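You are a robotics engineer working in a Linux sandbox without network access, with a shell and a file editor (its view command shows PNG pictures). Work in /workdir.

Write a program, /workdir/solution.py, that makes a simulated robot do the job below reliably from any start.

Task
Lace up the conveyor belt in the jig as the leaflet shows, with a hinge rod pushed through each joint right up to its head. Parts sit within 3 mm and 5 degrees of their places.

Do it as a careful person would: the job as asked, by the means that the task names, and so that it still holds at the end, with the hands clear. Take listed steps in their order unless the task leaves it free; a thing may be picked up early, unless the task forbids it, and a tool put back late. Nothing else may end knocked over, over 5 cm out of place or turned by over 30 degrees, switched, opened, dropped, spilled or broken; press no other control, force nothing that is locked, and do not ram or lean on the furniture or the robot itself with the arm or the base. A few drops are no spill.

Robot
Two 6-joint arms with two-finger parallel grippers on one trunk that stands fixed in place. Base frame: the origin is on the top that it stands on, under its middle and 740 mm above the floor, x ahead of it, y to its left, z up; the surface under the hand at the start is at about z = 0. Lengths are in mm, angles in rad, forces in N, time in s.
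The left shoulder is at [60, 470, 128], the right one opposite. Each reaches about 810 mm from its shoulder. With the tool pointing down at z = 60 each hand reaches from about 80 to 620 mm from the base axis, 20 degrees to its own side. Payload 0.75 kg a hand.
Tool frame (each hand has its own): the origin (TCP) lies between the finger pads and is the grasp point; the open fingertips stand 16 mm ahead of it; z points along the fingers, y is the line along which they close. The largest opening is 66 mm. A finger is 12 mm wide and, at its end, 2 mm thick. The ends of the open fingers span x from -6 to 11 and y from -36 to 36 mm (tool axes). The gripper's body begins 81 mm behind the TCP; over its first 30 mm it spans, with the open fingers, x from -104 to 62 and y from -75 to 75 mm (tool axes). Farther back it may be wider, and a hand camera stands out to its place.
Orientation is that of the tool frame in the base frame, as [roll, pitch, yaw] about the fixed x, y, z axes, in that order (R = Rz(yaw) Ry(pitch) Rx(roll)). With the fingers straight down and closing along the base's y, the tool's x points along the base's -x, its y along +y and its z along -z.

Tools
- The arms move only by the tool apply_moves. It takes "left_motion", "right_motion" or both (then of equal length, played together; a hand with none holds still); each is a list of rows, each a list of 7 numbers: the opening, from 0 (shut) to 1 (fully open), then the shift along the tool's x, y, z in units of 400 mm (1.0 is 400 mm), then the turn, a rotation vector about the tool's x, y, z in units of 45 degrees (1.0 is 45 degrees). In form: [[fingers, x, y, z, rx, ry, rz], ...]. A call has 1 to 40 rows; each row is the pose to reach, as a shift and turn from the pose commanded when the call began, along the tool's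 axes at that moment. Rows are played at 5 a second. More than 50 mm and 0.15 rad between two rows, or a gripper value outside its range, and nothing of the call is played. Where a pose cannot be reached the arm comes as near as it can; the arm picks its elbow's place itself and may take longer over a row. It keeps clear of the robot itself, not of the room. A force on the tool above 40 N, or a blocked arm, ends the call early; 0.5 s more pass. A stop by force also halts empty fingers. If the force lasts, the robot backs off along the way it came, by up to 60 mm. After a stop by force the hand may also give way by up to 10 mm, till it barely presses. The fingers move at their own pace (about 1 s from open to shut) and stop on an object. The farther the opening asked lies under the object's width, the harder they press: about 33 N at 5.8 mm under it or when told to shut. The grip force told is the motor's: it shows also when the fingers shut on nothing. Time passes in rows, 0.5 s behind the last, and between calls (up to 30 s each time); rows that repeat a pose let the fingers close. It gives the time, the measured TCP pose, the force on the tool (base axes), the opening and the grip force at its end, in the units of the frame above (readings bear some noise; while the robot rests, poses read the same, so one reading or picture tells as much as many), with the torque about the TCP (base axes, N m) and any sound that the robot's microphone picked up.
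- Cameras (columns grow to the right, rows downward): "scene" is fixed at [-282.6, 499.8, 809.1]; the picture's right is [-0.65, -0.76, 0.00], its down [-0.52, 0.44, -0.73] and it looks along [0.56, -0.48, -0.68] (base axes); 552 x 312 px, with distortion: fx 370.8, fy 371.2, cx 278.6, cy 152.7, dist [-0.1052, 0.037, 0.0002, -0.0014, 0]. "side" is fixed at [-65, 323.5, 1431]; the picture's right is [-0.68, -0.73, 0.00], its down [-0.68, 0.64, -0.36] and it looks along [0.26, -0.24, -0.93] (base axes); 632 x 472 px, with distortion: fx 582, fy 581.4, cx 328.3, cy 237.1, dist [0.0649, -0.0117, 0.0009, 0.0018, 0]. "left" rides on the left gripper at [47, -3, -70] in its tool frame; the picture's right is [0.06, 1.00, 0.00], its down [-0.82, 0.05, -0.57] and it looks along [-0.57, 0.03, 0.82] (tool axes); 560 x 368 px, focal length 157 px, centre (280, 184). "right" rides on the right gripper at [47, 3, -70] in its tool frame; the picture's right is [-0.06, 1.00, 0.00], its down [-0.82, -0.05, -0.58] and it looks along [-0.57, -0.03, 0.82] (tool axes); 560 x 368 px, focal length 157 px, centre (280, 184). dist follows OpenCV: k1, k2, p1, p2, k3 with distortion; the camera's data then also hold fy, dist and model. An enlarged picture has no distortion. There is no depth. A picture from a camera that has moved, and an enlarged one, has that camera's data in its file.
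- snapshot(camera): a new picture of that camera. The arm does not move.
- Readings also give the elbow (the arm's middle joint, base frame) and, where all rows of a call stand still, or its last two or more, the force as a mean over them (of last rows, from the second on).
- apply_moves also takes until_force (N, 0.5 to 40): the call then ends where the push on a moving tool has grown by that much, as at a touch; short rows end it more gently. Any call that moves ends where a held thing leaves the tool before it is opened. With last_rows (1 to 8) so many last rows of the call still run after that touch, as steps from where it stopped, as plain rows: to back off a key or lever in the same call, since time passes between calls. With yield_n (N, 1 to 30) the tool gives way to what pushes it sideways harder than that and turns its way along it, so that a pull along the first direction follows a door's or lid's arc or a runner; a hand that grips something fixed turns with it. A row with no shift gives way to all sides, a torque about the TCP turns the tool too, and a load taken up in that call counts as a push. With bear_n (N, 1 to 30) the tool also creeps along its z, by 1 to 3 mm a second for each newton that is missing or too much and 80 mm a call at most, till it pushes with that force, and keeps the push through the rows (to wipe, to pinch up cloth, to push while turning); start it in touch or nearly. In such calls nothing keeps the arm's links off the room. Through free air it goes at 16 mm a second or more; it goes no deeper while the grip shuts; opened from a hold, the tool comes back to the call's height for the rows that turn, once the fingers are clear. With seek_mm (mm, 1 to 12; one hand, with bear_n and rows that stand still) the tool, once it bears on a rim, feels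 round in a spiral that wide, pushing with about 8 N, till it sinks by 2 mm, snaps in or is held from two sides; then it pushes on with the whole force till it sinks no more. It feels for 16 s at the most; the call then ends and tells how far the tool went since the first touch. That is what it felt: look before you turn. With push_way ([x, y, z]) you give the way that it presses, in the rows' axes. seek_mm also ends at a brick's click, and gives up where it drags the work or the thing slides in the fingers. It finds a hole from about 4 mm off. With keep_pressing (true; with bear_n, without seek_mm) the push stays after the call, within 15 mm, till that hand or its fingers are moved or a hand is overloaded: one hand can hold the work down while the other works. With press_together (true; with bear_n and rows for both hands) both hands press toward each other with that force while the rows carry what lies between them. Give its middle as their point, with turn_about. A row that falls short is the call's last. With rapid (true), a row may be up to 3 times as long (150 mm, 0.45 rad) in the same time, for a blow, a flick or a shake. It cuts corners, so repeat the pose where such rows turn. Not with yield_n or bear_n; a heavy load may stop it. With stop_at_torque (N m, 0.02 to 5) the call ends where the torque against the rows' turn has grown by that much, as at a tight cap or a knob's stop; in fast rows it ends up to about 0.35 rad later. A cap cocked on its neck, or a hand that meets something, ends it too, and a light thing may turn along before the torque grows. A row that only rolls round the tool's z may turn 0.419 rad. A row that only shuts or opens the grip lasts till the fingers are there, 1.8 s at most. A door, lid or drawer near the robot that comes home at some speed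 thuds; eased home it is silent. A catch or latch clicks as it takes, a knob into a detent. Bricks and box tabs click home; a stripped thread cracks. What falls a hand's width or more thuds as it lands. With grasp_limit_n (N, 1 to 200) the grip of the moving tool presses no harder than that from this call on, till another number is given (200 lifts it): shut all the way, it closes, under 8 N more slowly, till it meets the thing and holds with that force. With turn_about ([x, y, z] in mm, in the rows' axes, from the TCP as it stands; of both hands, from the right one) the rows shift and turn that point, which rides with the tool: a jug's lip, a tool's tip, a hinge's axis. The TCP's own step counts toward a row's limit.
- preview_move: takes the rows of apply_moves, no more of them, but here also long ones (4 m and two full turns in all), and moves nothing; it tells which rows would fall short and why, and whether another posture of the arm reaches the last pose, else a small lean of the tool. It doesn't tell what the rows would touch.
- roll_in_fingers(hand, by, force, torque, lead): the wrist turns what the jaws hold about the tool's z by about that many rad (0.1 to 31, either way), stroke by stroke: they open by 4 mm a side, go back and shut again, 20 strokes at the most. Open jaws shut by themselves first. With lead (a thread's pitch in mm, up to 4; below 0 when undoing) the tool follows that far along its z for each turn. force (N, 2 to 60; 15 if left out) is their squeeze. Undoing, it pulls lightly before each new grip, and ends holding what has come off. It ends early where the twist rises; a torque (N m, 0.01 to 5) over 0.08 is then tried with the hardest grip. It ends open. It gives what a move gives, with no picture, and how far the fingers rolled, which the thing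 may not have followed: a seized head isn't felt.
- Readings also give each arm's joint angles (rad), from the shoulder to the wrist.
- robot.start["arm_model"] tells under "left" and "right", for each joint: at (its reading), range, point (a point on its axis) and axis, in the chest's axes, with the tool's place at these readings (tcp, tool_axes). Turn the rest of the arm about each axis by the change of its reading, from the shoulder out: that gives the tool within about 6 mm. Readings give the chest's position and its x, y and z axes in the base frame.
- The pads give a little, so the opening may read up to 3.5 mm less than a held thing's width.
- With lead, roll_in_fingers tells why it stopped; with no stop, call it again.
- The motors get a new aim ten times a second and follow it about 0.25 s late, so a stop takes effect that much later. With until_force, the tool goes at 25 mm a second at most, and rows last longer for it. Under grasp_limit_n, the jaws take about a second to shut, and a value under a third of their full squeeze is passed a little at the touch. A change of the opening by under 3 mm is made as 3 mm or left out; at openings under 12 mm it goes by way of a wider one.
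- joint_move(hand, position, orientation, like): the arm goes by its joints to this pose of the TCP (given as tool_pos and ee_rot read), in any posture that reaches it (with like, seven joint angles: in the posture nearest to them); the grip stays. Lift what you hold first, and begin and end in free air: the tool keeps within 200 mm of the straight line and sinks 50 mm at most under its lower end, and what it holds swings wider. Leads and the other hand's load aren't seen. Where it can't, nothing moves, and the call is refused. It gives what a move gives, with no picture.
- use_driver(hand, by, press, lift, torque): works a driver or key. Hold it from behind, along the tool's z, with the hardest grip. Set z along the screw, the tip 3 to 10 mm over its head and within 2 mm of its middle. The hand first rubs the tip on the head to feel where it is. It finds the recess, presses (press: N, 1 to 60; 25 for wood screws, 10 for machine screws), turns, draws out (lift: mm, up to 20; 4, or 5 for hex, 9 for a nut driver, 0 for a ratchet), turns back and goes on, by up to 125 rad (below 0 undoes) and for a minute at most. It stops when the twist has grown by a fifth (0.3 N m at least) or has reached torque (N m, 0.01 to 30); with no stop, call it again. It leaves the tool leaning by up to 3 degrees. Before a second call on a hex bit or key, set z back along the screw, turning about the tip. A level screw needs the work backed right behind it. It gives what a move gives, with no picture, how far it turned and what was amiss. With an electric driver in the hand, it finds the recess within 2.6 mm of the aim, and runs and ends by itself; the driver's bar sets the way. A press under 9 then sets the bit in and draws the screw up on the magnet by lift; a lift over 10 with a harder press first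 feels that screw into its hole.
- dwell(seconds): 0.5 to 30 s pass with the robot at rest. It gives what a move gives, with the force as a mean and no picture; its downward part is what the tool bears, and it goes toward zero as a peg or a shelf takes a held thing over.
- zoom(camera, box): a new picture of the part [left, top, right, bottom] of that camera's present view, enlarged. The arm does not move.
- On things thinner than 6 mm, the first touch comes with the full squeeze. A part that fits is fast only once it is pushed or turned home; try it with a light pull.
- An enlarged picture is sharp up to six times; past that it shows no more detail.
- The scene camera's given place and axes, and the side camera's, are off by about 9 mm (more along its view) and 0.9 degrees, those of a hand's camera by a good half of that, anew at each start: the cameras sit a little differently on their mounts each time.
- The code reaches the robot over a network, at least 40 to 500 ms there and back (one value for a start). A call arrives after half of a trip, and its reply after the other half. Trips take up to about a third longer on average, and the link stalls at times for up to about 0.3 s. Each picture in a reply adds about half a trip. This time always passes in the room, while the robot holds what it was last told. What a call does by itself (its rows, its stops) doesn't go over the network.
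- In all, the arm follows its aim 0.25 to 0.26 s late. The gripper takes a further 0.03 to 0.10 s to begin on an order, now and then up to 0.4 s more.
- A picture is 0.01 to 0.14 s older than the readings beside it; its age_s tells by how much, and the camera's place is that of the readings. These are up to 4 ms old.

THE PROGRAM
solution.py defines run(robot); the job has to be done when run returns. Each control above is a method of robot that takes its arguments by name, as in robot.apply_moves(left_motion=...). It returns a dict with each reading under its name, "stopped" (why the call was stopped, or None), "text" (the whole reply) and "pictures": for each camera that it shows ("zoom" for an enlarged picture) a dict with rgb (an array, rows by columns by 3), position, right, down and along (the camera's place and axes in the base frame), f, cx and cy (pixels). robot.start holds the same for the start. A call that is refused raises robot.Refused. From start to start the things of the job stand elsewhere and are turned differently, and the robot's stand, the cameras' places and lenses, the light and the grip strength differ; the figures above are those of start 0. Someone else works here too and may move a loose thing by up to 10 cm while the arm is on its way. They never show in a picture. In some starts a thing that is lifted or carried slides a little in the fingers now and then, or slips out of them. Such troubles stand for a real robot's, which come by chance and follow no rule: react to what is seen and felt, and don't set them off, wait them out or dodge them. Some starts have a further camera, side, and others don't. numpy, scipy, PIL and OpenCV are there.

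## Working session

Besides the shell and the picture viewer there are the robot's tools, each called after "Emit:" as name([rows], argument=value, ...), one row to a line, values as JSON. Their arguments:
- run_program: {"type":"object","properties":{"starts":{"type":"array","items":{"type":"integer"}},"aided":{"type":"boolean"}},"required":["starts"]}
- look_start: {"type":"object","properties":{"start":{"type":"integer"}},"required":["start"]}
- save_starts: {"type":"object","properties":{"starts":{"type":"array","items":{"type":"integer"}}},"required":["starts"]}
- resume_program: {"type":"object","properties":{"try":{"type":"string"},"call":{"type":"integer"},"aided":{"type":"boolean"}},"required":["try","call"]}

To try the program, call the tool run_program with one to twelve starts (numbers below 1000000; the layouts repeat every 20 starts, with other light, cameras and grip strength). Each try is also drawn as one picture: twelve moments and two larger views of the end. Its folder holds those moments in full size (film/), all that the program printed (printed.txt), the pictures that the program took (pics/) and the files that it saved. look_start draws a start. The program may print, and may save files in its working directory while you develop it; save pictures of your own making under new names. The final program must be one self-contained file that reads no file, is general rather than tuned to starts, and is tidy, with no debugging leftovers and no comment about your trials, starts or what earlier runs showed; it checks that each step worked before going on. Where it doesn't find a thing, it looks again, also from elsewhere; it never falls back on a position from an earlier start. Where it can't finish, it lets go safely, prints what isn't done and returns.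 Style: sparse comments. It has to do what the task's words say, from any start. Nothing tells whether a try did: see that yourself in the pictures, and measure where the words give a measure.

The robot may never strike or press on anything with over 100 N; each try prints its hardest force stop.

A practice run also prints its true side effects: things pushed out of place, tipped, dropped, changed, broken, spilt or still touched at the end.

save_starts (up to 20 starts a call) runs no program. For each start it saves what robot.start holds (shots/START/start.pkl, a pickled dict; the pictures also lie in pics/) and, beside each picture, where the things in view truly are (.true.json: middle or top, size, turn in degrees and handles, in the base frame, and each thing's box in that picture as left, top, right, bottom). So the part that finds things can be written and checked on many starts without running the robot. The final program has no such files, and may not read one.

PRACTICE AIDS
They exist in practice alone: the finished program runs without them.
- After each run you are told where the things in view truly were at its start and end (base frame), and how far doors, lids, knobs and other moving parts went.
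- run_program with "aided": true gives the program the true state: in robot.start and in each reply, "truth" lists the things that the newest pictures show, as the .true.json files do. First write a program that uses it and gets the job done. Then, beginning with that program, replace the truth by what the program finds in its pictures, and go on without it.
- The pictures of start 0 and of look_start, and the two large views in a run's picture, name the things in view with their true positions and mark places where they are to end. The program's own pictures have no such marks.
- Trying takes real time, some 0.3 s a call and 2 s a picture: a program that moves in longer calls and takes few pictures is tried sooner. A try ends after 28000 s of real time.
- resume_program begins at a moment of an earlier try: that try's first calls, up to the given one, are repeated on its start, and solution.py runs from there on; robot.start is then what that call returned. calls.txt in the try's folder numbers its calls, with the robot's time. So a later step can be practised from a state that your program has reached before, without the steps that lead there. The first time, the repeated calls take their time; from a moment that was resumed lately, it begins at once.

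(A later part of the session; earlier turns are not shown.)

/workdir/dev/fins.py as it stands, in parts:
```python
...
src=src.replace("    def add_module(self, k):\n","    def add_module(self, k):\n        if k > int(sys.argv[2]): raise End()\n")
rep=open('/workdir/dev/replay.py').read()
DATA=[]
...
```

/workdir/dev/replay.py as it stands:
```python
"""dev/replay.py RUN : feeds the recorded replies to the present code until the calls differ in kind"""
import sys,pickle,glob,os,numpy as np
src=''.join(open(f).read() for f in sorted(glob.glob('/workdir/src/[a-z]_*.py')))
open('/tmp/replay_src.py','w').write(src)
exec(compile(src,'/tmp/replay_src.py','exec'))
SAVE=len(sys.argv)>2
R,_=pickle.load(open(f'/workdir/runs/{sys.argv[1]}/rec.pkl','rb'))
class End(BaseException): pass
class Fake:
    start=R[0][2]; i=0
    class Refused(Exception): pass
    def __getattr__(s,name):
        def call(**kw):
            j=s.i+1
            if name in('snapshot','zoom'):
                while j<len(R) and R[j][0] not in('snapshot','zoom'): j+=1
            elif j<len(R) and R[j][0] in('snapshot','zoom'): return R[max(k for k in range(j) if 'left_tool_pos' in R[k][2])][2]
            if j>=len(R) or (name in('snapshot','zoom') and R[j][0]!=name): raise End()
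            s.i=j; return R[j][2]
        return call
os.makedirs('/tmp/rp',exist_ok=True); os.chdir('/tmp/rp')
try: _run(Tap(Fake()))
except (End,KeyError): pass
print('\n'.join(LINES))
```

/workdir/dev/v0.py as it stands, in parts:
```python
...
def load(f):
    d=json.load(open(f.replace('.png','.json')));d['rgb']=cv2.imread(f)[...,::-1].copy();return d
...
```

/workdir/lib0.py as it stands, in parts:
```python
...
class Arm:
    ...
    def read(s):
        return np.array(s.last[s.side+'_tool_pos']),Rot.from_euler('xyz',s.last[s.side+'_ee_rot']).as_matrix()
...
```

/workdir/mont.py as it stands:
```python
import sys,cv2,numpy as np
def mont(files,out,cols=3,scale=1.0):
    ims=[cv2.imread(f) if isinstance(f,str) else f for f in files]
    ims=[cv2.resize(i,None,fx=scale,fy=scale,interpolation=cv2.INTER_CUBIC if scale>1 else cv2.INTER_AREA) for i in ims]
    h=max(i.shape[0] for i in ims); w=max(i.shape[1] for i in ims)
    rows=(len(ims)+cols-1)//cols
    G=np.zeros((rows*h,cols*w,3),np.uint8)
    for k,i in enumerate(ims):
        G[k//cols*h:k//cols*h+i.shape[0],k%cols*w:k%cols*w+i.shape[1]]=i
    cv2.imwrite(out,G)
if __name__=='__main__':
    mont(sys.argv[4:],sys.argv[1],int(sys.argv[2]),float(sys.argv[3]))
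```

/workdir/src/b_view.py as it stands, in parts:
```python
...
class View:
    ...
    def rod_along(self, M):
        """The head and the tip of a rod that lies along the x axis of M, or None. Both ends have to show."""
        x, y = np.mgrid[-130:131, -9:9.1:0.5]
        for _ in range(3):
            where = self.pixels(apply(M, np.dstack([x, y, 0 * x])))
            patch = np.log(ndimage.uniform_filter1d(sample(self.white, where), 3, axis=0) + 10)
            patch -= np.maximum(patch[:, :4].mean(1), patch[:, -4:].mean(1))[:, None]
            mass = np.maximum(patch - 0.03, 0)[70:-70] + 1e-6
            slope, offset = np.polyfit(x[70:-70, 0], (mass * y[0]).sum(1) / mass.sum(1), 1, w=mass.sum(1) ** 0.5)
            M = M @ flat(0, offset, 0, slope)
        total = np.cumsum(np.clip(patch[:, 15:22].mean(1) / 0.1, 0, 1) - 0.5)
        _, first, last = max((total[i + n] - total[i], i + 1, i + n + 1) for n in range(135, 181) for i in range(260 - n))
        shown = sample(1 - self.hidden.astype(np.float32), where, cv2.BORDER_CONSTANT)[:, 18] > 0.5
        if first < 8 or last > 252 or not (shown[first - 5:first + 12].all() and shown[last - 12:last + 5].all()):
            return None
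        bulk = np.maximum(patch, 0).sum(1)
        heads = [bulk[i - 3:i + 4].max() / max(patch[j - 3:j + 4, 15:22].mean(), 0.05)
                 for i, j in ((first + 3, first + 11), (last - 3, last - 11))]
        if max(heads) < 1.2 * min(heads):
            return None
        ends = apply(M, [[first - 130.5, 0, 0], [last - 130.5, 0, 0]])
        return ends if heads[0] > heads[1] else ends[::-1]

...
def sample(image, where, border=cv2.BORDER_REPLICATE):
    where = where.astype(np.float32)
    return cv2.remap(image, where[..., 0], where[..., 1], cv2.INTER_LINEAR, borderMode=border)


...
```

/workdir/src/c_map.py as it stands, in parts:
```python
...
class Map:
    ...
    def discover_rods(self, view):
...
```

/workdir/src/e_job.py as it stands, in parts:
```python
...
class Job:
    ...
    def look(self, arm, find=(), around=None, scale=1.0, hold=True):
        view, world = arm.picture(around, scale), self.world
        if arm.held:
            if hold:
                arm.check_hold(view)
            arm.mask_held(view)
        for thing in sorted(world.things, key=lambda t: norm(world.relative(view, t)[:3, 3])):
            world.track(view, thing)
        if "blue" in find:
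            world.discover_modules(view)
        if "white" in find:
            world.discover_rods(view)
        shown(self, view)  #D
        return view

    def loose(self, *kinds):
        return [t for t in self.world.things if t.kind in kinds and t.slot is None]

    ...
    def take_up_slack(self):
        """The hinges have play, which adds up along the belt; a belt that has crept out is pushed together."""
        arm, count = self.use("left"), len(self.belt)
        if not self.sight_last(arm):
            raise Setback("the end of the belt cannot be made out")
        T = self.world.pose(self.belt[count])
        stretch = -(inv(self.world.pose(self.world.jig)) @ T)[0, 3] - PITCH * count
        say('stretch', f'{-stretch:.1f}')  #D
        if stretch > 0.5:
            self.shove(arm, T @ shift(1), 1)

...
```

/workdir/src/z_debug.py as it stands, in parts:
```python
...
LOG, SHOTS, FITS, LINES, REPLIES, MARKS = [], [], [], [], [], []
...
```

```bash
cd /workdir && for d in runs/0{19,20,21,22,23,24,25,26}_start*; do f=$d/log.txt; [ -f $f ] && grep -n "left the tool" $f | while IFS=: read n rest; do echo "$(basename $d) modules:$(head -$n $f | grep -c '^grip') rods:$(head -$n $f | grep -c '^rod ') $(echo $rest | cut -c1-60)"; done; done; cat e8.py exp.py
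```

```text
020_start12 modules:4 rods:2 STOP 185 stopped in row 6 (left hand): the held thing left t
020_start9 modules:5 rods:2 STOP 212 stopped in row 6 (left hand): the held thing left t
021_start27 modules:3 rods:1 STOP 117 stopped in row 7 (left hand): the held thing left t
021_start27 modules:6 rods:2 STOP 227 stopped in row 15 (left hand): the held thing left 
021_start27 modules:8 rods:2 STOP 273 stopped in row 6 (left hand): the held thing left t
021_start27 modules:9 rods:2 STOP 293 stopped in row 5 (left hand): the held thing left t
022_start31 modules:2 rods:0 STOP 53 stopped in row 7 (left hand): the held thing left th
023_start47 modules:4 rods:2 STOP 183 stopped in row 10 (left hand): the held thing left 
024_start61 modules:6 rods:2 STOP 278 stopped in row 9 (left hand): the held thing left t
025_start64 modules:2 rods:1 STOP 90 stopped in row 5 (left hand): the held thing left th
026_start77 modules:2 rods:1 STOP 94 stopped in row 9 (left hand): the held thing left th
# drop injection: PLAN = {(what, k): row budget}
import random
_grasp, _play = Arm.grasp, Arm.play
STATE = dict(count={}, budget=None)
def make_plan(robot):
    rnd = random.Random(int(abs(robot.start['left_tool_pos'][0] * 1000 + robot.start['right_tool_pos'][1] * 77)) + SEED)
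    return {('blue', rnd.randint(1, 3)): rnd.randint(12, 26), ('blue', rnd.randint(4, 6)): rnd.randint(12, 26), ('white', rnd.randint(1, 2)): rnd.randint(25, 100), ('white', rnd.randint(3, 5)): rnd.randint(25, 100)}
SEED = 0
def grasp(self, thing, T, low, high):
    _grasp(self, thing, T, low, high)
    n = STATE['count'][thing.colour] = STATE['count'].get(thing.colour, 0) + 1
    STATE['budget'] = STATE['plan'].get((thing.colour, n))
def play(self, commands):
    b = STATE['budget']
    if self.held and b is not None:
        if b < len(commands):
            STATE['budget'] = None
            if b: _play(self, commands[:b])
            say('DROP', self.held.kind, desc(self.tool() @ self.hold).round())
            self.note(self.robot.apply_moves(**{self.side + '_motion': [[0.45, 0, 0, 0, 0, 0, 0]] * 2}))
            self.width, self.opening = 0.0, 30
            if self.dropped(): raise Setback('the part slipped out of the hand')
            say('not dropped'); return _play(self, commands[b:])
        STATE['budget'] = b - len(commands)
    _play(self, commands)
Arm.grasp, Arm.play = grasp, play
_run0 = _run
def _run(robot):
    STATE['plan'] = make_plan(robot); say('PLAN', STATE['plan']); _run0(robot)
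import sys,glob
s=''.join(open(f).read() for f in sorted(glob.glob('/workdir/src/[a-z]_*.py')))
s+='\n'+open(sys.argv[1]).read()
open('/workdir/solution.py','w').write(s);compile(s,'solution.py','exec')
```

```bash
cd /workdir && python - <<'E'
p='src/e_job.py'; s=open(p).read()
s=s.replace("        if stretch > 0.5:\n","        if stretch > 0:\n")
open(p,'w').write(s)
s=open('e8.py').read()
a=s.index("    return {('blue'"); b=s.index("SEED = 0")
s=s[:a]+"    return {('white', rnd.randint(1, 2)): rnd.randint(4, 22), ('white', rnd.randint(4, 5)): rnd.randint(4, 40)}\n"+s[b:]
open('e9.py','w').write(s)
E
python exp.py e9.py
```

```text
(no output)
```

Emit:
run_program(starts=[60,62,63,65,66,67])

```text
start 60: the program ran to its end; ended at 930 s after 459 calls; force stops 0; side effects: none; picture: runs/027_start60/film.png
truly, at the start (base frame, mm): flight module middle [263.0, 316.0, 26.0], turned 25.0 degrees; hinge rod middle [349.0, -331.0, 25.0], turned -29.0 degrees; flat belt module middle [153.0, 104.0, 8.0], turned 46.0 degrees; hinge rod middle [381.0, -349.0, 25.0], turned 151.0 degrees; flat belt module middle [325.0, 160.0, 8.0], turned -77.0 degrees; hinge rod middle [412.0, -366.0, 25.0], turned 151.0 degrees; flight module middle [500.0, 170.0, 26.0], turned -92.0 degrees; hinge rod middle [442.0, -383.0, 25.0], turned 151.0 degrees; flat belt module middle [421.0, 208.0, 8.0], turned -93.0 degrees; hinge rod middle [473.0, -400.0, 25.0], turned 151.0 degrees; rod rack middle [411.0, -366.0, 13.0], turned -119.0 degrees; family tray lid middle [355.0, 745.0, 14.0], turned 0.0 degrees
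truly, at the end (base frame, mm): flight module middle [305.0, -44.0, 54.0], turned -90.0 degrees; hinge rod middle [286.0, -47.0, 35.0], turned 0.0 degrees; flat belt module middle [380.0, -44.0, 36.0], turned 90.0 degrees; hinge rod middle [361.0, -47.0, 35.0], turned 180.0 degrees; flat belt module middle [267.0, -44.0, 36.0], turned -90.0 degrees; hinge rod middle [324.0, -47.0, 35.0], turned -180.0 degrees; flight module middle [418.0, -44.0, 54.0], turned -90.0 degrees; hinge rod middle [436.0, -48.0, 36.0], turned 180.0 degrees; flat belt module middle [343.0, -44.0, 36.0], turned 90.0 degrees; hinge rod middle [398.0, -47.0, 35.0], turned -180.0 degrees; rod rack middle [409.0, -365.0, 13.0], turned -121.0 degrees; family tray lid middle [355.0, 745.0, 14.0], turned 0.0 degrees
Setback: the part slipped out of the hand
Setback: the part slipped out of the hand
Setback: the part slipped out of the hand
Setback: the hand did not come down on the part
The belt is laced.

start 62: the program ran to its end; ended at 673 s after 410 calls; force stops 0; side effects: none; picture: runs/027_start62/film.png
truly, at the start (base frame, mm): flight module middle [332.0, 437.0, 26.0], turned 32.0 degrees; hinge rod middle [264.0, -263.0, 25.0], turned -11.0 degrees; flat belt module middle [108.0, 170.0, 8.0], turned 134.0 degrees; hinge rod middle [299.0, -270.0, 25.0], turned 169.0 degrees; flat belt module middle [273.0, 232.0, 8.0], turned -76.0 degrees; hinge rod middle [334.0, -277.0, 25.0], turned 169.0 degrees; flight module middle [500.0, 220.0, 26.0], turned -92.0 degrees; hinge rod middle [368.0, -284.0, 25.0], turned 169.0 degrees; flat belt module middle [393.0, 234.0, 8.0], turned -65.0 degrees; hinge rod middle [402.0, -290.0, 25.0], turned 169.0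 degrees; rod rack middle [333.0, -277.0, 13.0], turned -101.0 degrees
truly, at the end (base frame, mm): flight module middle [417.0, 6.0, 54.0], turned 90.0 degrees; hinge rod middle [286.0, 3.0, 35.0], turned 0.0 degrees; flat belt module middle [380.0, 6.0, 36.0], turned -90.0 degrees; hinge rod middle [324.0, 2.0, 35.0], turned 180.0 degrees; flat belt module middle [342.0, 6.0, 36.0], turned -90.0 degrees; hinge rod middle [361.0, 3.0, 35.0], turned 180.0 degrees; flight module middle [305.0, 6.0, 54.0], turned -90.0 degrees; hinge rod middle [399.0, 2.0, 35.0], turned 180.0 degrees; flat belt module middle [267.0, 6.0, 36.0], turned -90.0 degrees; hinge rod middle [436.0, 2.0, 36.0], turned 180.0 degrees; rod rack middle [327.0, -279.0, 13.0], turned -101.0 degrees
Setback: the part slipped out of the hand
Setback: the part slipped out of the hand
The belt is laced.

start 63: the program ran to its end; ended at 1002 s after 483 calls; force stops 0; side effects: none; picture: runs/027_start63/film.png
truly, at the start (base frame, mm): flight module middle [350.0, 436.0, 26.0], turned -27.0 degrees; hinge rod middle [219.0, -227.0, 25.0], turned 11.0 degrees; flat belt module middle [176.0, -65.0, 8.0], turned 179.0 degrees; hinge rod middle [255.0, -219.0, 25.0], turned -169.0 degrees; flat belt module middle [319.0, 283.0, 8.0], turned -68.0 degrees; hinge rod middle [289.0, -213.0, 25.0], turned -169.0 degrees; flight module middle [508.0, 324.0, 26.0], turned -173.0 degrees; hinge rod middle [324.0, -206.0, 25.0], turned -169.0 degrees; flat belt module middle [41.0, 224.0, 8.0], turned -173.0 degrees; hinge rod middle [358.0, -199.0, 25.0], turned -169.0 degrees; rod rack middle [289.0, -213.0, 13.0], turned -79.0 degrees; probe chart middle [534.0, -805.0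, 133.0], turned -90.0 degrees
truly, at the end (base frame, mm): flight module middle [317.0, 56.0, 54.0], turned 90.0 degrees; hinge rod middle [222.0, 53.0, 35.0], turned 0.0 degrees; flat belt module middle [166.0, 56.0, 36.0], turned 89.0 degrees; hinge rod middle [261.0, 53.0, 35.0], turned 179.0 degrees; flat belt module middle [242.0, 56.0, 36.0], turned -90.0 degrees; hinge rod middle [298.0, 53.0, 35.0], turned -180.0 degrees; flight module middle [204.0, 56.0, 54.0], turned -91.0 degrees; hinge rod middle [336.0, 52.0, 36.0], turned -180.0 degrees; flat belt module middle [280.0, 56.0, 36.0], turned 90.0 degrees; hinge rod middle [185.0, 53.0, 35.0], turned -1.0 degrees; rod rack middle [282.0, -216.0, 13.0], turned -79.0 degrees
Setback: the part slipped out of the hand
Setback: the part slipped out of the hand
Setback: the hand did not come down on the part
Setback: the rod lies the other way round
Setback: the hand did not come down on the part
The belt is laced.

start 65: the program ran to its end; ended at 695 s after 409 calls; force stops 0; side effects: none; picture: runs/027_start65/film.png
truly, at the start (base frame, mm): flight module middle [379.0, 362.0, 26.0], turned 3.0 degrees; hinge rod middle [288.0, -431.0, 25.0], turned 20.0 degrees; flat belt module middle [208.0, 236.0, 8.0], turned -81.0 degrees; hinge rod middle [322.0, -418.0, 25.0], turned -160.0 degrees; flat belt module middle [127.0, 51.0, 8.0], turned 83.0 degrees; hinge rod middle [355.0, -406.0, 25.0], turned -160.0 degrees; flight module middle [444.0, 225.0, 26.0], turned -88.0 degrees; hinge rod middle [388.0, -394.0, 25.0], turned -160.0 degrees; flat belt module middle [343.0, 165.0, 8.0], turned -73.0 degrees; hinge rod middle [421.0, -382.0, 25.0], turned -160.0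 degrees; rod rack middle [355.0, -407.0, 13.0], turned -70.0 degrees; probe chart middle [584.0, -855.0, 133.0], turned -90.0 degrees; family tray lid middle [305.0, 795.0, 14.0], turned 0.0 degrees
truly, at the end (base frame, mm): flight module middle [367.0, 6.0, 54.0], turned 90.0 degrees; hinge rod middle [311.0, 3.0, 35.0], turned 0.0 degrees; flat belt module middle [330.0, 6.0, 36.0], turned -90.0 degrees; hinge rod middle [274.0, 3.0, 35.0], turned 180.0 degrees; flat belt module middle [217.0, 6.0, 36.0], turned 90.0 degrees; hinge rod middle [235.0, 3.0, 35.0], turned 180.0 degrees; flight module middle [254.0, 6.0, 54.0], turned -90.0 degrees; hinge rod middle [386.0, 2.0, 36.0], turned 180.0 degrees; flat belt module middle [292.0, 6.0, 36.0], turned -90.0 degrees; hinge rod middle [349.0, 2.0, 35.0], turned 180.0 degrees; rod rack middle [353.0, -407.0, 13.0], turned -69.0 degrees
Setback: the part slipped out of the hand
Setback: the part slipped out of the hand
The belt is laced.

start 66: the program ran to its end; ended at 939 s after 545 calls; force stops 0; side effects: none; picture: runs/027_start66/film.png
truly, at the start (base frame, mm): flight module middle [432.0, 466.0, 26.0], turned 121.0 degrees; hinge rod middle [281.0, -268.0, 25.0], turned 20.0 degrees; flat belt module middle [240.0, 263.0, 8.0], turned -89.0 degrees; hinge rod middle [315.0, -255.0, 25.0], turned -160.0 degrees; flat belt module middle [93.0, 167.0, 8.0], turned -95.0 degrees; hinge rod middle [348.0, -243.0, 25.0], turned -160.0 degrees; flight module middle [351.0, 224.0, 26.0], turned 107.0 degrees; hinge rod middle [381.0, -231.0, 25.0], turned -160.0 degrees; flat belt module middle [360.0, -76.0, 8.0], turned 173.0 degrees; hinge rod middle [414.0, -219.0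, 25.0], turned -160.0 degrees; rod rack middle [347.0, -244.0, 13.0], turned -70.0 degrees; probe chart middle [634.0, -805.0, 133.0], turned -90.0 degrees
truly, at the end (base frame, mm): flight module middle [417.0, 56.0, 54.0], turned 90.0 degrees; hinge rod middle [322.0, 53.0, 35.0], turned 0.0 degrees; flat belt module middle [342.0, 56.0, 36.0], turned -90.0 degrees; hinge rod middle [310.0, 44.0, 47.0], turned -2.0 degrees; flat belt module middle [379.0, 56.0, 36.0], turned -90.0 degrees; hinge rod middle [360.0, 53.0, 35.0], turned 180.0 degrees; flight module middle [303.0, 56.0, 54.0], turned 89.0 degrees; hinge rod middle [398.0, 53.0, 35.0], turned 180.0 degrees; flat belt module middle [265.0, 56.0, 36.0], turned 89.0 degrees; hinge rod middle [436.0, 52.0, 36.0], turned 180.0 degrees; rod rack middle [342.0, -246.0, 13.0], turned -70.0 degrees
Setback: the part slipped out of the hand
Setback: the part slipped out of the hand
Setback: no rod can be taken safely
Setback: no rod was found
Setback: the part is no longer where it was
Setback: no rod was found
Setback: no rod was found
Setback: the part is no longer where it was
Setback: no rod was found
Setback: no rod was found
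Setback: the part is no longer where it was
Setback: no rod was found
Setback: no rod was found
Setback: no rod was found
Setback: no rod was found
Setback: no rod was found
Not done: rod 5

start 67: the program ran to its end; ended at 737 s after 419 calls; force stops 0; side effects: none; picture: runs/027_start67/film.png
truly, at the start (base frame, mm): flight module middle [241.0, 410.0, 26.0], turned 130.0 degrees; hinge rod middle [197.0, -331.0, 25.0], turned -14.0 degrees; flat belt module middle [125.0, 100.0, 8.0], turned 29.0 degrees; hinge rod middle [232.0, -340.0, 25.0], turned 166.0 degrees; flat belt module middle [303.0, 224.0, 8.0], turned -73.0 degrees; hinge rod middle [266.0, -348.0, 25.0], turned 166.0 degrees; flight module middle [550.0, 275.0, 26.0], turned -115.0 degrees; hinge rod middle [300.0, -357.0, 25.0], turned 166.0 degrees; flat belt module middle [398.0, 175.0, 8.0], turned 90.0 degrees; hinge rod middle [334.0, -365.0, 25.0], turned 166.0 degrees; rod rack middle [265.0, -349.0, 13.0], turned -104.0 degrees
truly, at the end (base frame, mm): flight module middle [417.0, 6.0, 54.0], turned -91.0 degrees; hinge rod middle [285.0, 3.0, 35.0], turned -1.0 degrees; flat belt module middle [342.0, 6.0, 36.0], turned 89.0 degrees; hinge rod middle [323.0, 3.0, 35.0], turned 179.0 degrees; flat belt module middle [379.0, 6.0, 36.0], turned -91.0 degrees; hinge rod middle [360.0, 3.0, 35.0], turned -1.0 degrees; flight module middle [304.0, 6.0, 54.0], turned -91.0 degrees; hinge rod middle [398.0, 3.0, 35.0], turned 179.0 degrees; flat belt module middle [267.0, 6.0, 36.0], turned 89.0 degrees; hinge rod middle [436.0, 2.0, 36.0], turned 180.0 degrees; rod rack middle [262.0, -348.0, 13.0], turned -104.0 degrees
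Setback: the part slipped out of the hand
Setback: the part slipped out of the hand
The belt is laced.
```

```bash
cd /workdir && grep -n -A14 "DROP" runs/027_start66/log.txt | cut -c1-200 | tail -22; grep -n -B2 -A3 "no longer" runs/027_start66/log.txt | cut -c1-220 | head -40
```

```text
130-  [39] call 126 l flat2:0.84/70/s0.4 flight1:1.00/16/s0.2 end0:1.00/9/s0.4 flat:0.88/98/s1.0 flight:0.98/134/s0.5 rod:0.91/56/s1.1 rod:0.89/56/s2.5
131-joint 2 [-0.9  0.4 -0.2]
132-route [51.6]
133-rod [ 407. -309.   27.    0.    0.  111.] 0.0 cost 4
134-route [50.8]
135-  [40] call 129 r rod:0.89/27/s1.5 rod:0.93/66/s1.3 rod:0.88/32/s1.6 rod:0.85/29/s0.8 flat:0.91/22/s1.9
--
328:DROP rod [321. -38.  98.   1.   1.  90.]
329-SETBACK advance (9,) the part slipped out of the hand
330-route [34.9]
331-  [91] call 311 r flat5:0.92/39/s1.2 flat3:0.95/8/s0.2 rod*:0.34/22/s0.2
332-route [31.]
333-route [65.1]
334-  [92] call 314 l flat5:0.90/76/s1.0 flight4:0.90/18/s1.3 flat3:1.00/17/s0.4 rod:0.90/28/s2.0
335-joint 4 [-1.7 -0.3 -0.3]
336-joint 5 [ 0.4 -0.4  0.5]
337-shove [6.2 0.9 1.5] [-3.3, 6.7, 0.5]
338-route [82.]
339-  [93] call 319 l flat5:0.88/79/s1.0 flight4:0.93/13/s0.4 flat3:1.00/15/s0.3 rod:0.88/28/s0.7
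340-joint 4 [ 2.1 -0.1  0.4]
341-joint 5 [ 1.9 -0.4 -0.4]
342-route [66.3]
417-route [41.4]
418-  [117] call 389 r flat5:0.92/38/s1.1
419:SETBACK advance (10,) the part is no longer where it was
420-route [39.5]
421-  [118] call 391 r
422-route [52.8]
--
463-route [39.5]
464-  [138] call 432 r flat5:0.95/39/s1.5
465:SETBACK advance (10,) the part is no longer where it was
466-route [39.3]
467-  [139] call 434 r
468-route [51.8]
--
509-route [41.2]
510-  [159] call 475 r flat5:0.90/39/s1.0
511:SETBACK advance (10,) the part is no longer where it was
512-route [38.7]
513-  [160] call 477 r
514-route [52.1]
```

View /workdir/runs/027_start66/film.png

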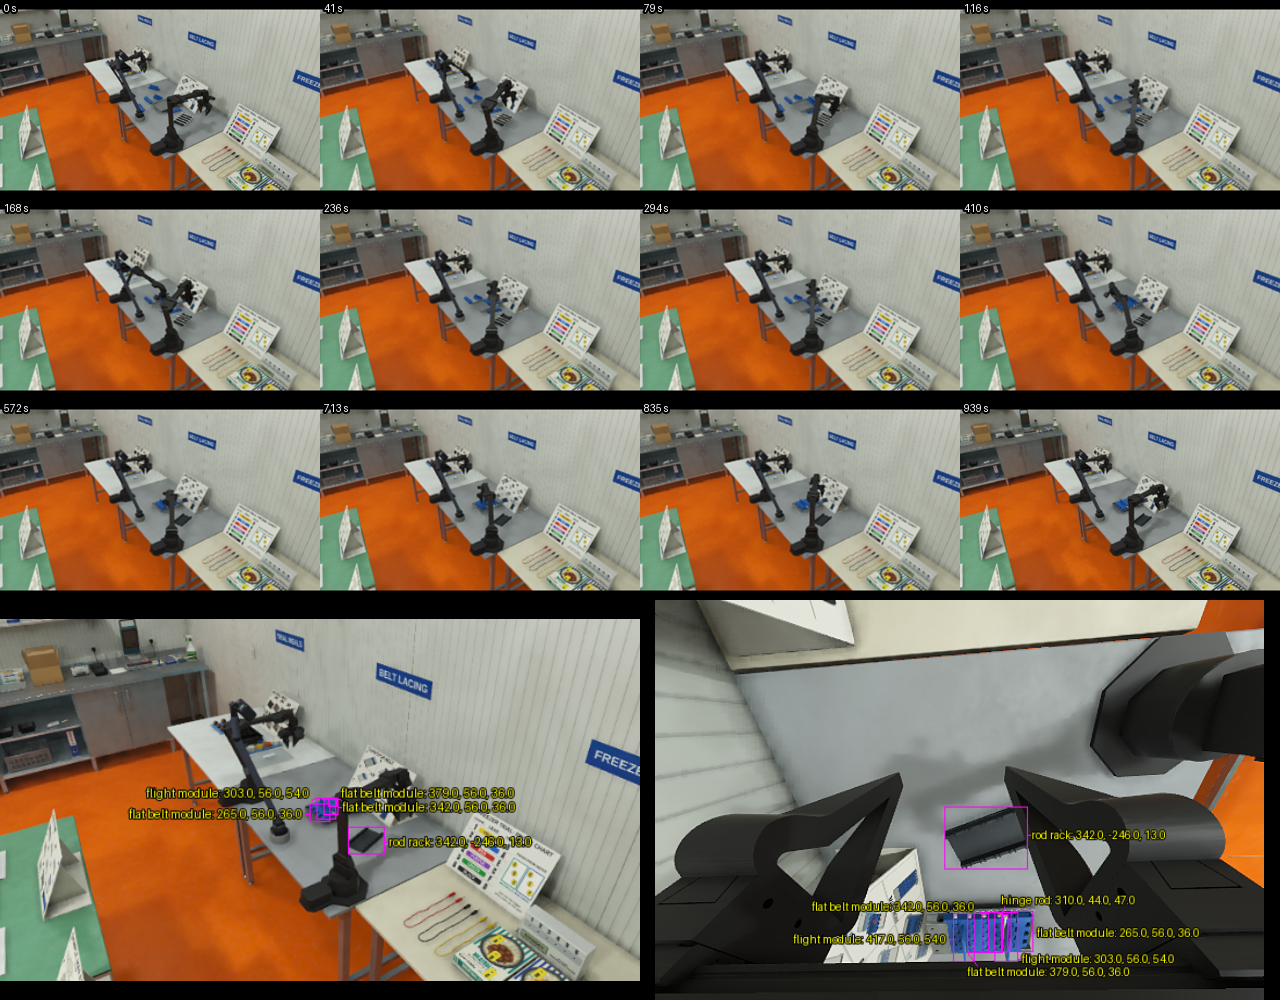

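```bash
cd /workdir && sed -n 385,420p runs/027_start66/log.txt | cut -c1-200; python mont.py /tmp/m.png 2 1.2 runs/027_start66/v{091,114,116,117}.jpg
```

```text
  [103] call 360 r flight4:0.57/15/s0.3 flight4*:0.57/15/s0.3 flat3:0.62/12/s0.9 flat3*:0.62/12/s0.9 flat5:0.98/50/s0.5
head -0.3 y -2.0 -0.064
gap -0.29441880653737296
SETBACK advance (10,) no rod can be taken safely
route [27.7]
  [104] call 362 r
route [51.5]
  [105] call 364 r flat5:0.92/14/s0.5 flat*:0.43/12/s0.9 flight*:0.42/7/s0.6
route [53.6]
  [106] call 366 r flat*:0.08/8/s3.9 flight*:0.13/10/s1.7
route [41.9]
  [107] call 368 r flat*:0.14/7/s0.3 flight*:0.19/11/s0.7 flat*:0.28/5/s0.5 flight*:0.31/6/s1.0 flat*:0.10/3/s0.4 flight*:0.12/5/s2.5
route [38.5]
  [108] call 370 r flat5:0.90/18/s0.2 flat*:0.04/4/s1.4 flight*:0.14/14/s0.4
route [38.1]
  [109] call 372 r flat5:0.98/13/s0.4 flat*:0.46/8/s1.0 flight*:0.46/8/s1.0
route [56.3]
  [110] call 374 r flat*:0.17/6/s0.3 flight*:0.17/8/s0.5
SETBACK advance (10,) no rod was found
route [57.]
  [111] call 376 r
route [51.2]
  [112] call 378 r flat5:0.91/14/s0.4 flat*:0.35/6/s0.6 flight*:0.26/5/s0.5
route [53.1]
  [113] call 380 r flat*:0.08/7/s3.4 flight*:0.14/11/s1.7 rod*:0.43/13/s0.7
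route [41.9]
  [114] call 382 r flat*:0.12/6/s0.4 flight*:0.17/10/s0.6 flat*:0.24/6/s0.9 flight*:0.33/7/s1.1 flat*:0.11/4/s0.5 flight*:0.10/4/s2.4
route [38.6]
  [115] call 384 r flat5:0.93/17/s0.3 flat*:0.05/5/s1.5 flight*:0.14/13/s0.2 rod*:0.96/43/s0.2
rod [313. -46.  64.  -0.   1.  88.] 0.0 cost -57
route [38.8]
  [116] call 386 r rod:0.58/18/s2.5 rod*:0.56/18/s1.5 flat5:1.00/27/s0.3 flight4:0.95/14/s4.1
route [41.4]
  [117] call 389 r flat5:0.92/38/s1.1
SETBACK advance (10,) the part is no longer where it was
route [39.5]
```

View /tmp/m.png

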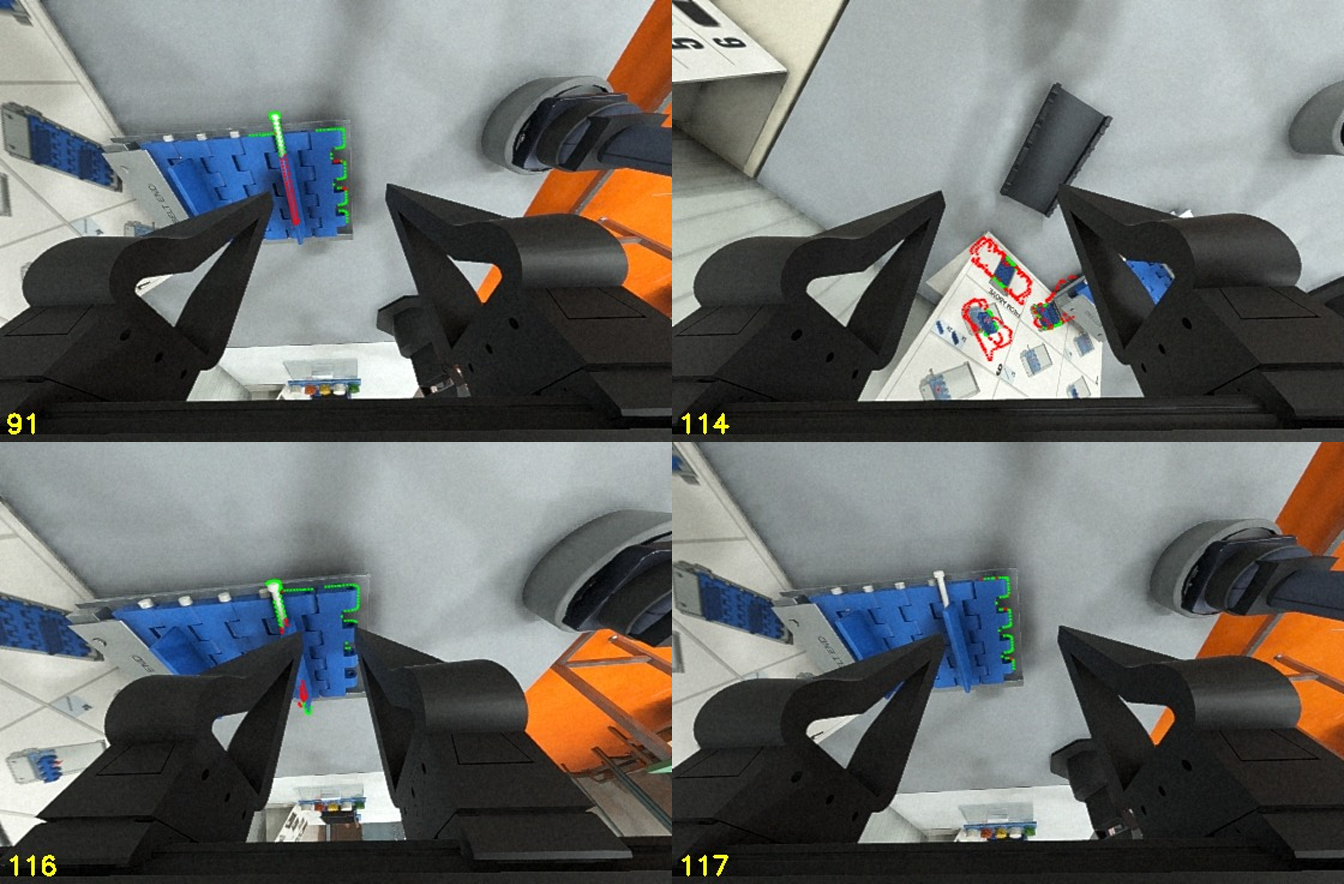

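```bash
cd /workdir && grep -B12 -A3 "no longer" runs/026_start83/log.txt | cut -c1-260; export OPENBLAS_NUM_THREADS=1; cat > dev/slips.py <<'E'
import pickle,glob,numpy as np
for d in sorted(glob.glob('/workdir/runs/02[0-7]_start*')):
    if 'left the tool' not in open(d+'/log.txt').read(): continue
    R,_=pickle.load(open(d+'/rec.pkl','rb'))
    for i,(n,kw,r) in enumerate(R):
        if n=='apply_moves' and 'left the tool' in r['text']:
            side='left' if 'left_motion' in kw else 'right'
            j=i
            while not (R[j][0]=='apply_moves' and side+'_motion' in R[j][1] and R[j][1][side+'_motion'][0][0]>0): j-=1
            g=next(k for k in range(j+1,i+1) if R[k][0]=='apply_moves')
            p0=np.array(R[g][2][side+'_tool_pos']);p=np.array(r[side+'_tool_pos'])
            print(d[-11:],i,side,'grasp',p0.round(),'drop',p.round(),'dist',round(np.linalg.norm(p-p0)),'dt',round(r['time_s']-R[g][2]['time_s'],1),'t',r['time_s'])
E
python dev/slips.py
```

```text
route [37.]
  [17] call 46 l flight1:0.90/86/s0.8 end0:1.00/12/s1.0 flat:1.00/131/s0.5 rod:0.99/56/s0.6 rod:0.99/62/s0.2 rod:0.95/65/s0.4
joint 1 [ 0.6 -0.9  0.2]
route [42.]
rod [253. -22.  25.  -0.  -0.  -1.] 0.36 cost -1
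route [34.8]
  [18] call 49 r rod:0.70/42/s0.4 rod*:0.79/61/s3.9 flight1:0.22/17/s4.1 flight1*:0.99/68/s7.9 rod:0.07/4/s0.7 rod*:0.98/61/s7.2 rod:0.13/4/s0.7 rod*:0.96/60/s12.9 flat:0.94/77/s6.8 flat*:0.96/80/s6.9 flight:0.11/4/s2.9 flight*:0.80/24/s4.9
way 0.00/0 0.00/0
  [19] call 51 r flat:0.35/38/s1.9 flat*:0.77/105/s4.9 flight1:0.94/35/s2.5 flat:0.96/71/s1.9
route [17.5]
  [20] call 54 r flight1:0.99/117/s0.8 end0:1.00/11/s0.4 flat:1.00/61/s1.5 rod*:0.88/87/s0.6 rod*:0.84/78/s0.3 rod*:0.94/76/s0.7
found rod[ 302. -279.   27.    0.   -2.  100.] rod[ 336. -271.   35.    0.   -1.  101.] rod[ 369. -268.   27.   -0.   -3.  101.]
SETBACK advance (2,) the part is no longer where it was
rod [ 336. -271.   35.    0.   -1.  101.] 0.0 cost 5
route [17.]
  [21] call 56 r rod:0.83/73/s1.0 rod:0.57/25/s2.3 rod*:1.00/48/s4.0 rod:0.79/35/s2.6 flight:0.88/18/s1.3 flight1:0.98/16/s1.4
020_start12 185 left grasp [554. 256.  18.] drop [480. 280.  57.] dist 88 dt 4.0 t 307.3
/020_start9 212 left grasp [106. 165.  17.] drop [126. 107.  71.] dist 82 dt 3.8 t 374.2
021_start27 117 left grasp [125. 132.  15.] drop [202.  91.  73.] dist 105 dt 4.1 t 205.4
021_start27 227 left grasp [282. 337.  19.] drop [274. 209.  86.] dist 145 dt 6.3 t 377.2
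021_start27 273 left grasp [103. 250.  18.] drop [155. 174.  74.] dist 108 dt 4.0 t 447.6
021_start27 293 left grasp [126. 215.  18.] drop [126. 216.  48.] dist 30 dt 2.2 t 476.1
022_start31 53 left grasp [479. 243.  19.] drop [371. 234. 104.] dist 138 dt 5.7 t 127.6
023_start47 183 left grasp [540. 327.  14.] drop [494. 289.  54.] dist 71 dt 6.1 t 385.4
024_start61 278 left grasp [328. 238.  21.] drop [254. 142. 116.] dist 154 dt 4.9 t 486.5
025_start64 90 left grasp [300. 278.  20.] drop [300. 279.  50.] dist 30 dt 1.9 t 162.1
026_start77 94 left grasp [261. 211.  22.] drop [300.  77.  78.] dist 150 dt 4.8 t 163.4
027_start60 38 left grasp [270. 287.  17.] drop [313. 132.  61.] dist 168 dt 7.1 t 94.3
```

```bash
cd /workdir && head -16 runs/026_start83/log.txt | cut -c1-420; python mont.py /tmp/m.png 2 1.2 runs/026_start83/v{003,004,018,019}.jpg; echo; for d in runs/02[3-7]_start*; do n=$(grep '^map' $d/log.txt | grep -o 'rod\[' | wc -l); m=$(grep '^map' $d/log.txt | grep -oE '(flat|flight)\[' | wc -l); [ "$n$m" != 55 ] && echo $d $n $m; done
```

```text
route [68.]
  [3] call 6 r end*:0.24/4/s0.5 flat*:0.18/6/s0.9 flat*:0.96/41/s0.8 rod*:0.99/39/s0.2 rod*:1.00/39/s0.2 rod*:1.00/39/s0.2 rod*:0.99/38/s0.1 rod*:0.97/37/s0.1
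route [60.2]
  [4] call 8 r rod:1.00/64/s0.5 rod:0.98/63/s0.6 rod:0.99/62/s0.8 rod:0.98/65/s1.2 rod:0.98/55/s0.8 flat:0.91/28/s0.5 flat*:0.45/7/s0.3 flight*:0.58/11/s0.9 end*:1.00/19/s0.3 rod*:0.76/30/s0.2
route [42.5]
route [26.9]
  [5] call 11 l end0:0.62/8/s0.7 end0*:0.74/16/s1.1 flat*:1.00/86/s0.6 flat*:0.99/57/s0.5
route [47.]
  [6] call 13 l flat:0.94/96/s1.3 end0:0.91/23/s0.3 flat:0.97/22/s1.3 flight*:0.99/104/s1.3 flat*:0.98/89/s0.2 flight*:0.36/10/s0.4 flat*:0.27/6/s0.6
route [31.3]
  [7] call 15 l end0:0.93/59/s0.8 rod:0.55/26/s1.4 rod*:0.56/26/s1.1 flat:0.82/38/s1.2 flat:1.00/103/s1.3 rod:0.94/77/s0.4 rod:0.96/73/s0.7 rod:0.96/49/s0.4 rod:0.85/19/s0.9 flat:0.97/15/s0.7 flat*:0.29/9/s0.4 flight*:0.32/10/s0.3 flat*:0.17/10/s0.2 flight*:0.25/17/s0.3
route [6.9]
  [8] call 18 l flat:0.90/108/s0.7 flight:0.99/70/s1.1 flat:0.80/80/s1.2 end0:0.99/56/s1.1 rod:0.40/10/s1.3 rod*:0.40/10/s1.3 flat*:0.06/5/s1.0 flight*:0.08/8/s1.0
route [8.1]
  [9] call 21 l flat:0.92/109/s0.6 end0:0.97/44/s0.6 flat:0.71/53/s0.6 flat*:0.71/53/s0.6 flat:0.85/45/s0.9 rod:0.09/3/s0.4 rod*:0.09/3/s0.4 flat:1.00/17/s1.1 flat*:0.49/13/s0.3 flight*:0.49/13/s0.3
map flat[176. -62.  89.]-60 rod[ 233. -300.  101.]0 rod[ 269. -293.  101.]0 rod[ 303. -286.  101.]0 rod[ 338. -280.  101.]0 rod[ 372. -273.  101.]0 end[356.  57.  -0.]0 rod[253. -22.  -1.]0 flight[354. 439.  63.]60 flat[321. 286.  21.]-60 flight[512. 325.  97.]17 flat[ 42. 229.  96.]-60

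runs/025_start70 4 5
runs/026_start83 6 5
```

View /tmp/m.png

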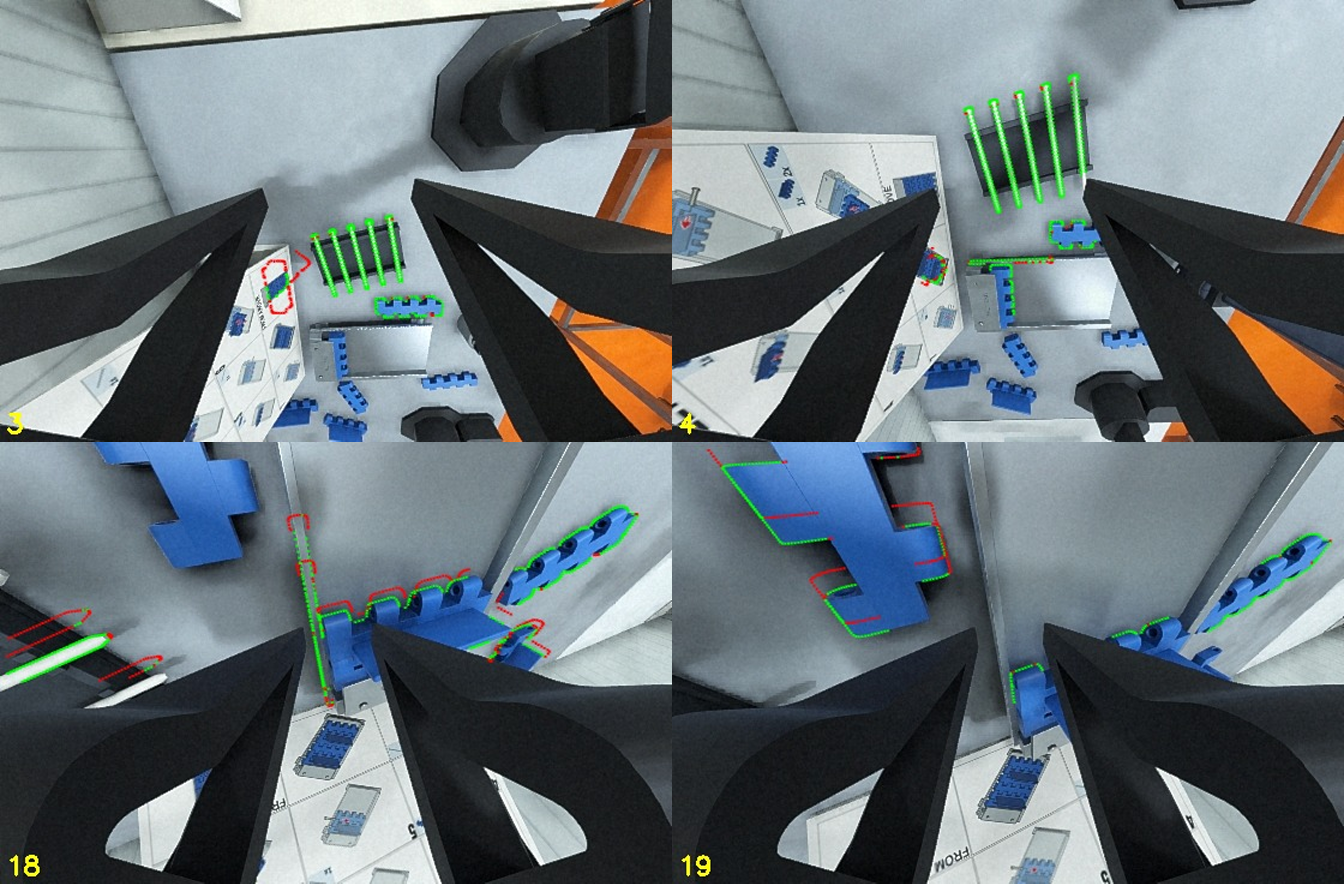

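```bash
cd /workdir && for d in runs/02[0-7]_start*; do sed '/^map/q' $d/log.txt | grep -E '^\s+\[.*call [0-9]+ r' | grep -oE 'rod\*:[0-9.]+/[0-9]+' ; done | cut -d: -f2 | cut -d/ -f1 | sort | uniq -c | awk '{printf "%s:%s ",$2,$1}'; echo; cat runs/025_start70/log.txt | head -14 | cut -c1-400; python mont.py /tmp/m.png 2 1.2 runs/025_start70/v{003,004,005,006}.jpg
```

```text
0.04:1 0.06:2 0.07:1 0.08:1 0.12:1 0.17:1 0.26:1 0.28:1 0.29:2 0.40:1 0.41:1 0.45:1 0.46:1 0.48:1 0.50:1 0.51:2 0.54:2 0.56:1 0.59:1 0.64:1 0.71:2 0.76:1 0.88:1 0.92:1 0.93:2 0.94:3 0.95:3 0.96:13 0.97:32 0.98:86 0.99:36 1.00:165 
route [68.]
  [3] call 6 r end*:0.25/5/s0.2 flat*:0.21/7/s1.7 flat*:0.59/8/s1.7 end*:1.00/14/s1.1 flat*:0.36/14/s1.1 flight*:0.06/2/s0.3 rod*:0.97/60/s0.1 rod*:0.99/57/s0.2 rod*:1.00/61/s0.1 rod*:1.00/58/s0.1
route [30.2]
  [4] call 8 r end0:0.98/23/s0.7 rod:1.00/35/s1.0 rod:1.00/27/s0.2 flight*:0.21/7/s1.9 flat*:0.11/3/s0.7 flat*:0.56/11/s0.9 flight*:0.52/11/s0.8 flat*:0.37/10/s0.6 flight*:0.39/11/s0.6 flat*:1.00/27/s0.3 flat*:1.00/23/s0.4
route [30.2]
  [5] call 10 r rod:1.00/72/s0.5 rod:1.00/62/s0.4 rod:1.00/77/s0.2 rod:1.00/57/s0.5 flat*:0.08/6/s0.7 flight*:0.16/13/s1.0 flat*:0.08/6/s0.7 flight*:0.08/6/s1.1 rod*:0.17/11/s0.3
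route [3.6]
  [6] call 12 r rod:0.97/75/s0.5 rod:0.97/73/s0.2 rod:0.99/10/s0.2 flat*:0.23/7/s0.5 flight*:0.24/7/s0.5 flat*:0.14/8/s0.6 flight*:0.06/4/s2.3
route [2.8]
  [7] call 14 r end0:0.93/33/s0.3 flat:0.97/34/s0.4 flat:1.00/23/s0.3 flight*:0.17/20/s2.0 flat*:0.20/24/s0.3 flat*:0.24/7/s0.5 flight*:0.24/7/s0.5 flat*:0.20/24/s0.3 flight*:0.19/22/s0.4
route [20.3]
  [8] call 16 r end0:0.96/21/s0.2 rod:1.00/31/s0.3 rod:1.00/21/s0.2 rod:1.00/47/s0.3 rod:1.00/56/s0.3 flat*:0.20/6/s0.1 flight*:0.19/7/s2.0 flat*:0.49/11/s0.6 flight*:0.39/7/s0.7 flat*:0.18/4/s0.4 flat*:0.98/26/s0.4 flight*:0.21/6/s0.2 flat*:0.24/6/s0.7 rod*:0.08/5/s0.3
route [5.5]
  [9] call 18 r rod:1.00/58/s0.2 rod:0.99/60/s0.4 rod:0.97/51/s0.2 rod:0.97/63/s0.2
```

View /tmp/m.png

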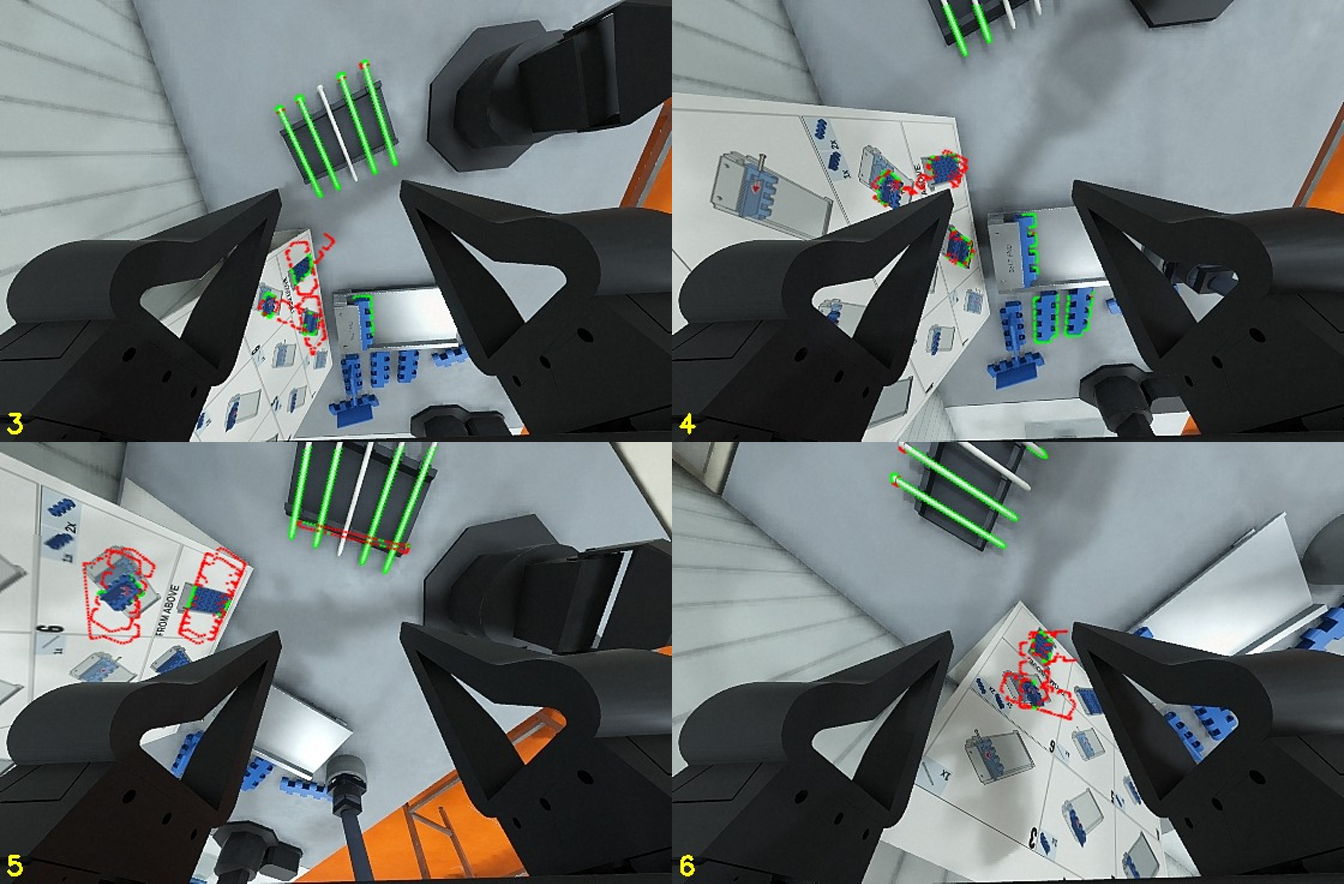

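```bash
cd /workdir && export OPENBLAS_NUM_THREADS=1; cat > dev/rods.py <<'E'
"""dev/rods.py RUN... : rod candidates in the right hand's first survey pictures"""
import sys,pickle,glob,os,numpy as np
src=''.join(open(f).read() for f in sorted(glob.glob('/workdir/src/[a-z]_*.py')))
src=src.replace("        if first < 8 or last > 252 or not (","        DATA.append(f'{first}-{last}')\n        if first < 8 or last > 252 or not (")
src=src.replace("        if max(heads) < 1.2 * min(heads):","        DATA.append(f'h{max(heads)/min(heads):.2f} hue{np.median(sample(self.blue, where)[first:last, 17:20]):.2f};')\n        if max(heads) < 1.2 * min(heads):")
src=src.replace("            world.discover_rods(view)\n","            world.discover_rods(view); print(' '.join(DATA), len(self.loose('rod'))); DATA.clear()\n            if len(SHOTS) >= N: raise End()\n")
DATA=[]; N=4
exec(compile(src,'x','exec'))
rep=open('/workdir/dev/replay.py').read()
for run_ in sys.argv[1:]:
    sys.argv[1]=run_; print(run_); SHOTS.clear(); REPLIES.clear()
    exec(rep[rep.index('SAVE='):rep.index("print('\\n'")].replace('len(sys.argv)>2','False'))
E
python dev/rods.py 025_start70 026_start83 026_start80 026_start75 025_start73
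```

```text
025_start70
53-209 h1.26 hue-0.09; 54-212 h1.61 hue-0.09; 54-211 h1.46 hue-0.09; 53-210 h1.40 hue-0.09; 52-209 h1.11 hue-0.08; 4
28-163 4
026_start83
61-224 h1.62 hue-0.11; 80-260 57-221 h1.90 hue-0.11; 59-224 h1.56 hue-0.10; 57-222 h1.73 hue-0.11; 71-233 h1.82 hue-0.10; 5
63-198 h5.10 hue0.04; 6
026_start80
51-214 h1.61 hue-0.10; 51-216 h1.23 hue-0.10; 46-211 h1.40 hue-0.10; 60-195 63-198 3
34-169 h1.13 hue-0.03; 63-198 58-193 3
026_start75
54-214 h1.19 hue-0.07; 50-212 h1.46 hue-0.09; 48-212 h1.57 hue-0.08; 44-209 h1.91 hue-0.08; 84-219 3
50-209 h1.88 hue-0.06; 53-188 4
025_start73
48-208 52-213 h1.49 hue-0.08; 49-210 h1.16 hue-0.07; 46-181 51-215 h1.69 hue-0.08; 2
74-237 h3.60 hue-0.08; 52-212 h1.74 hue-0.09; 54-214 h1.54 hue-0.09; 5
```

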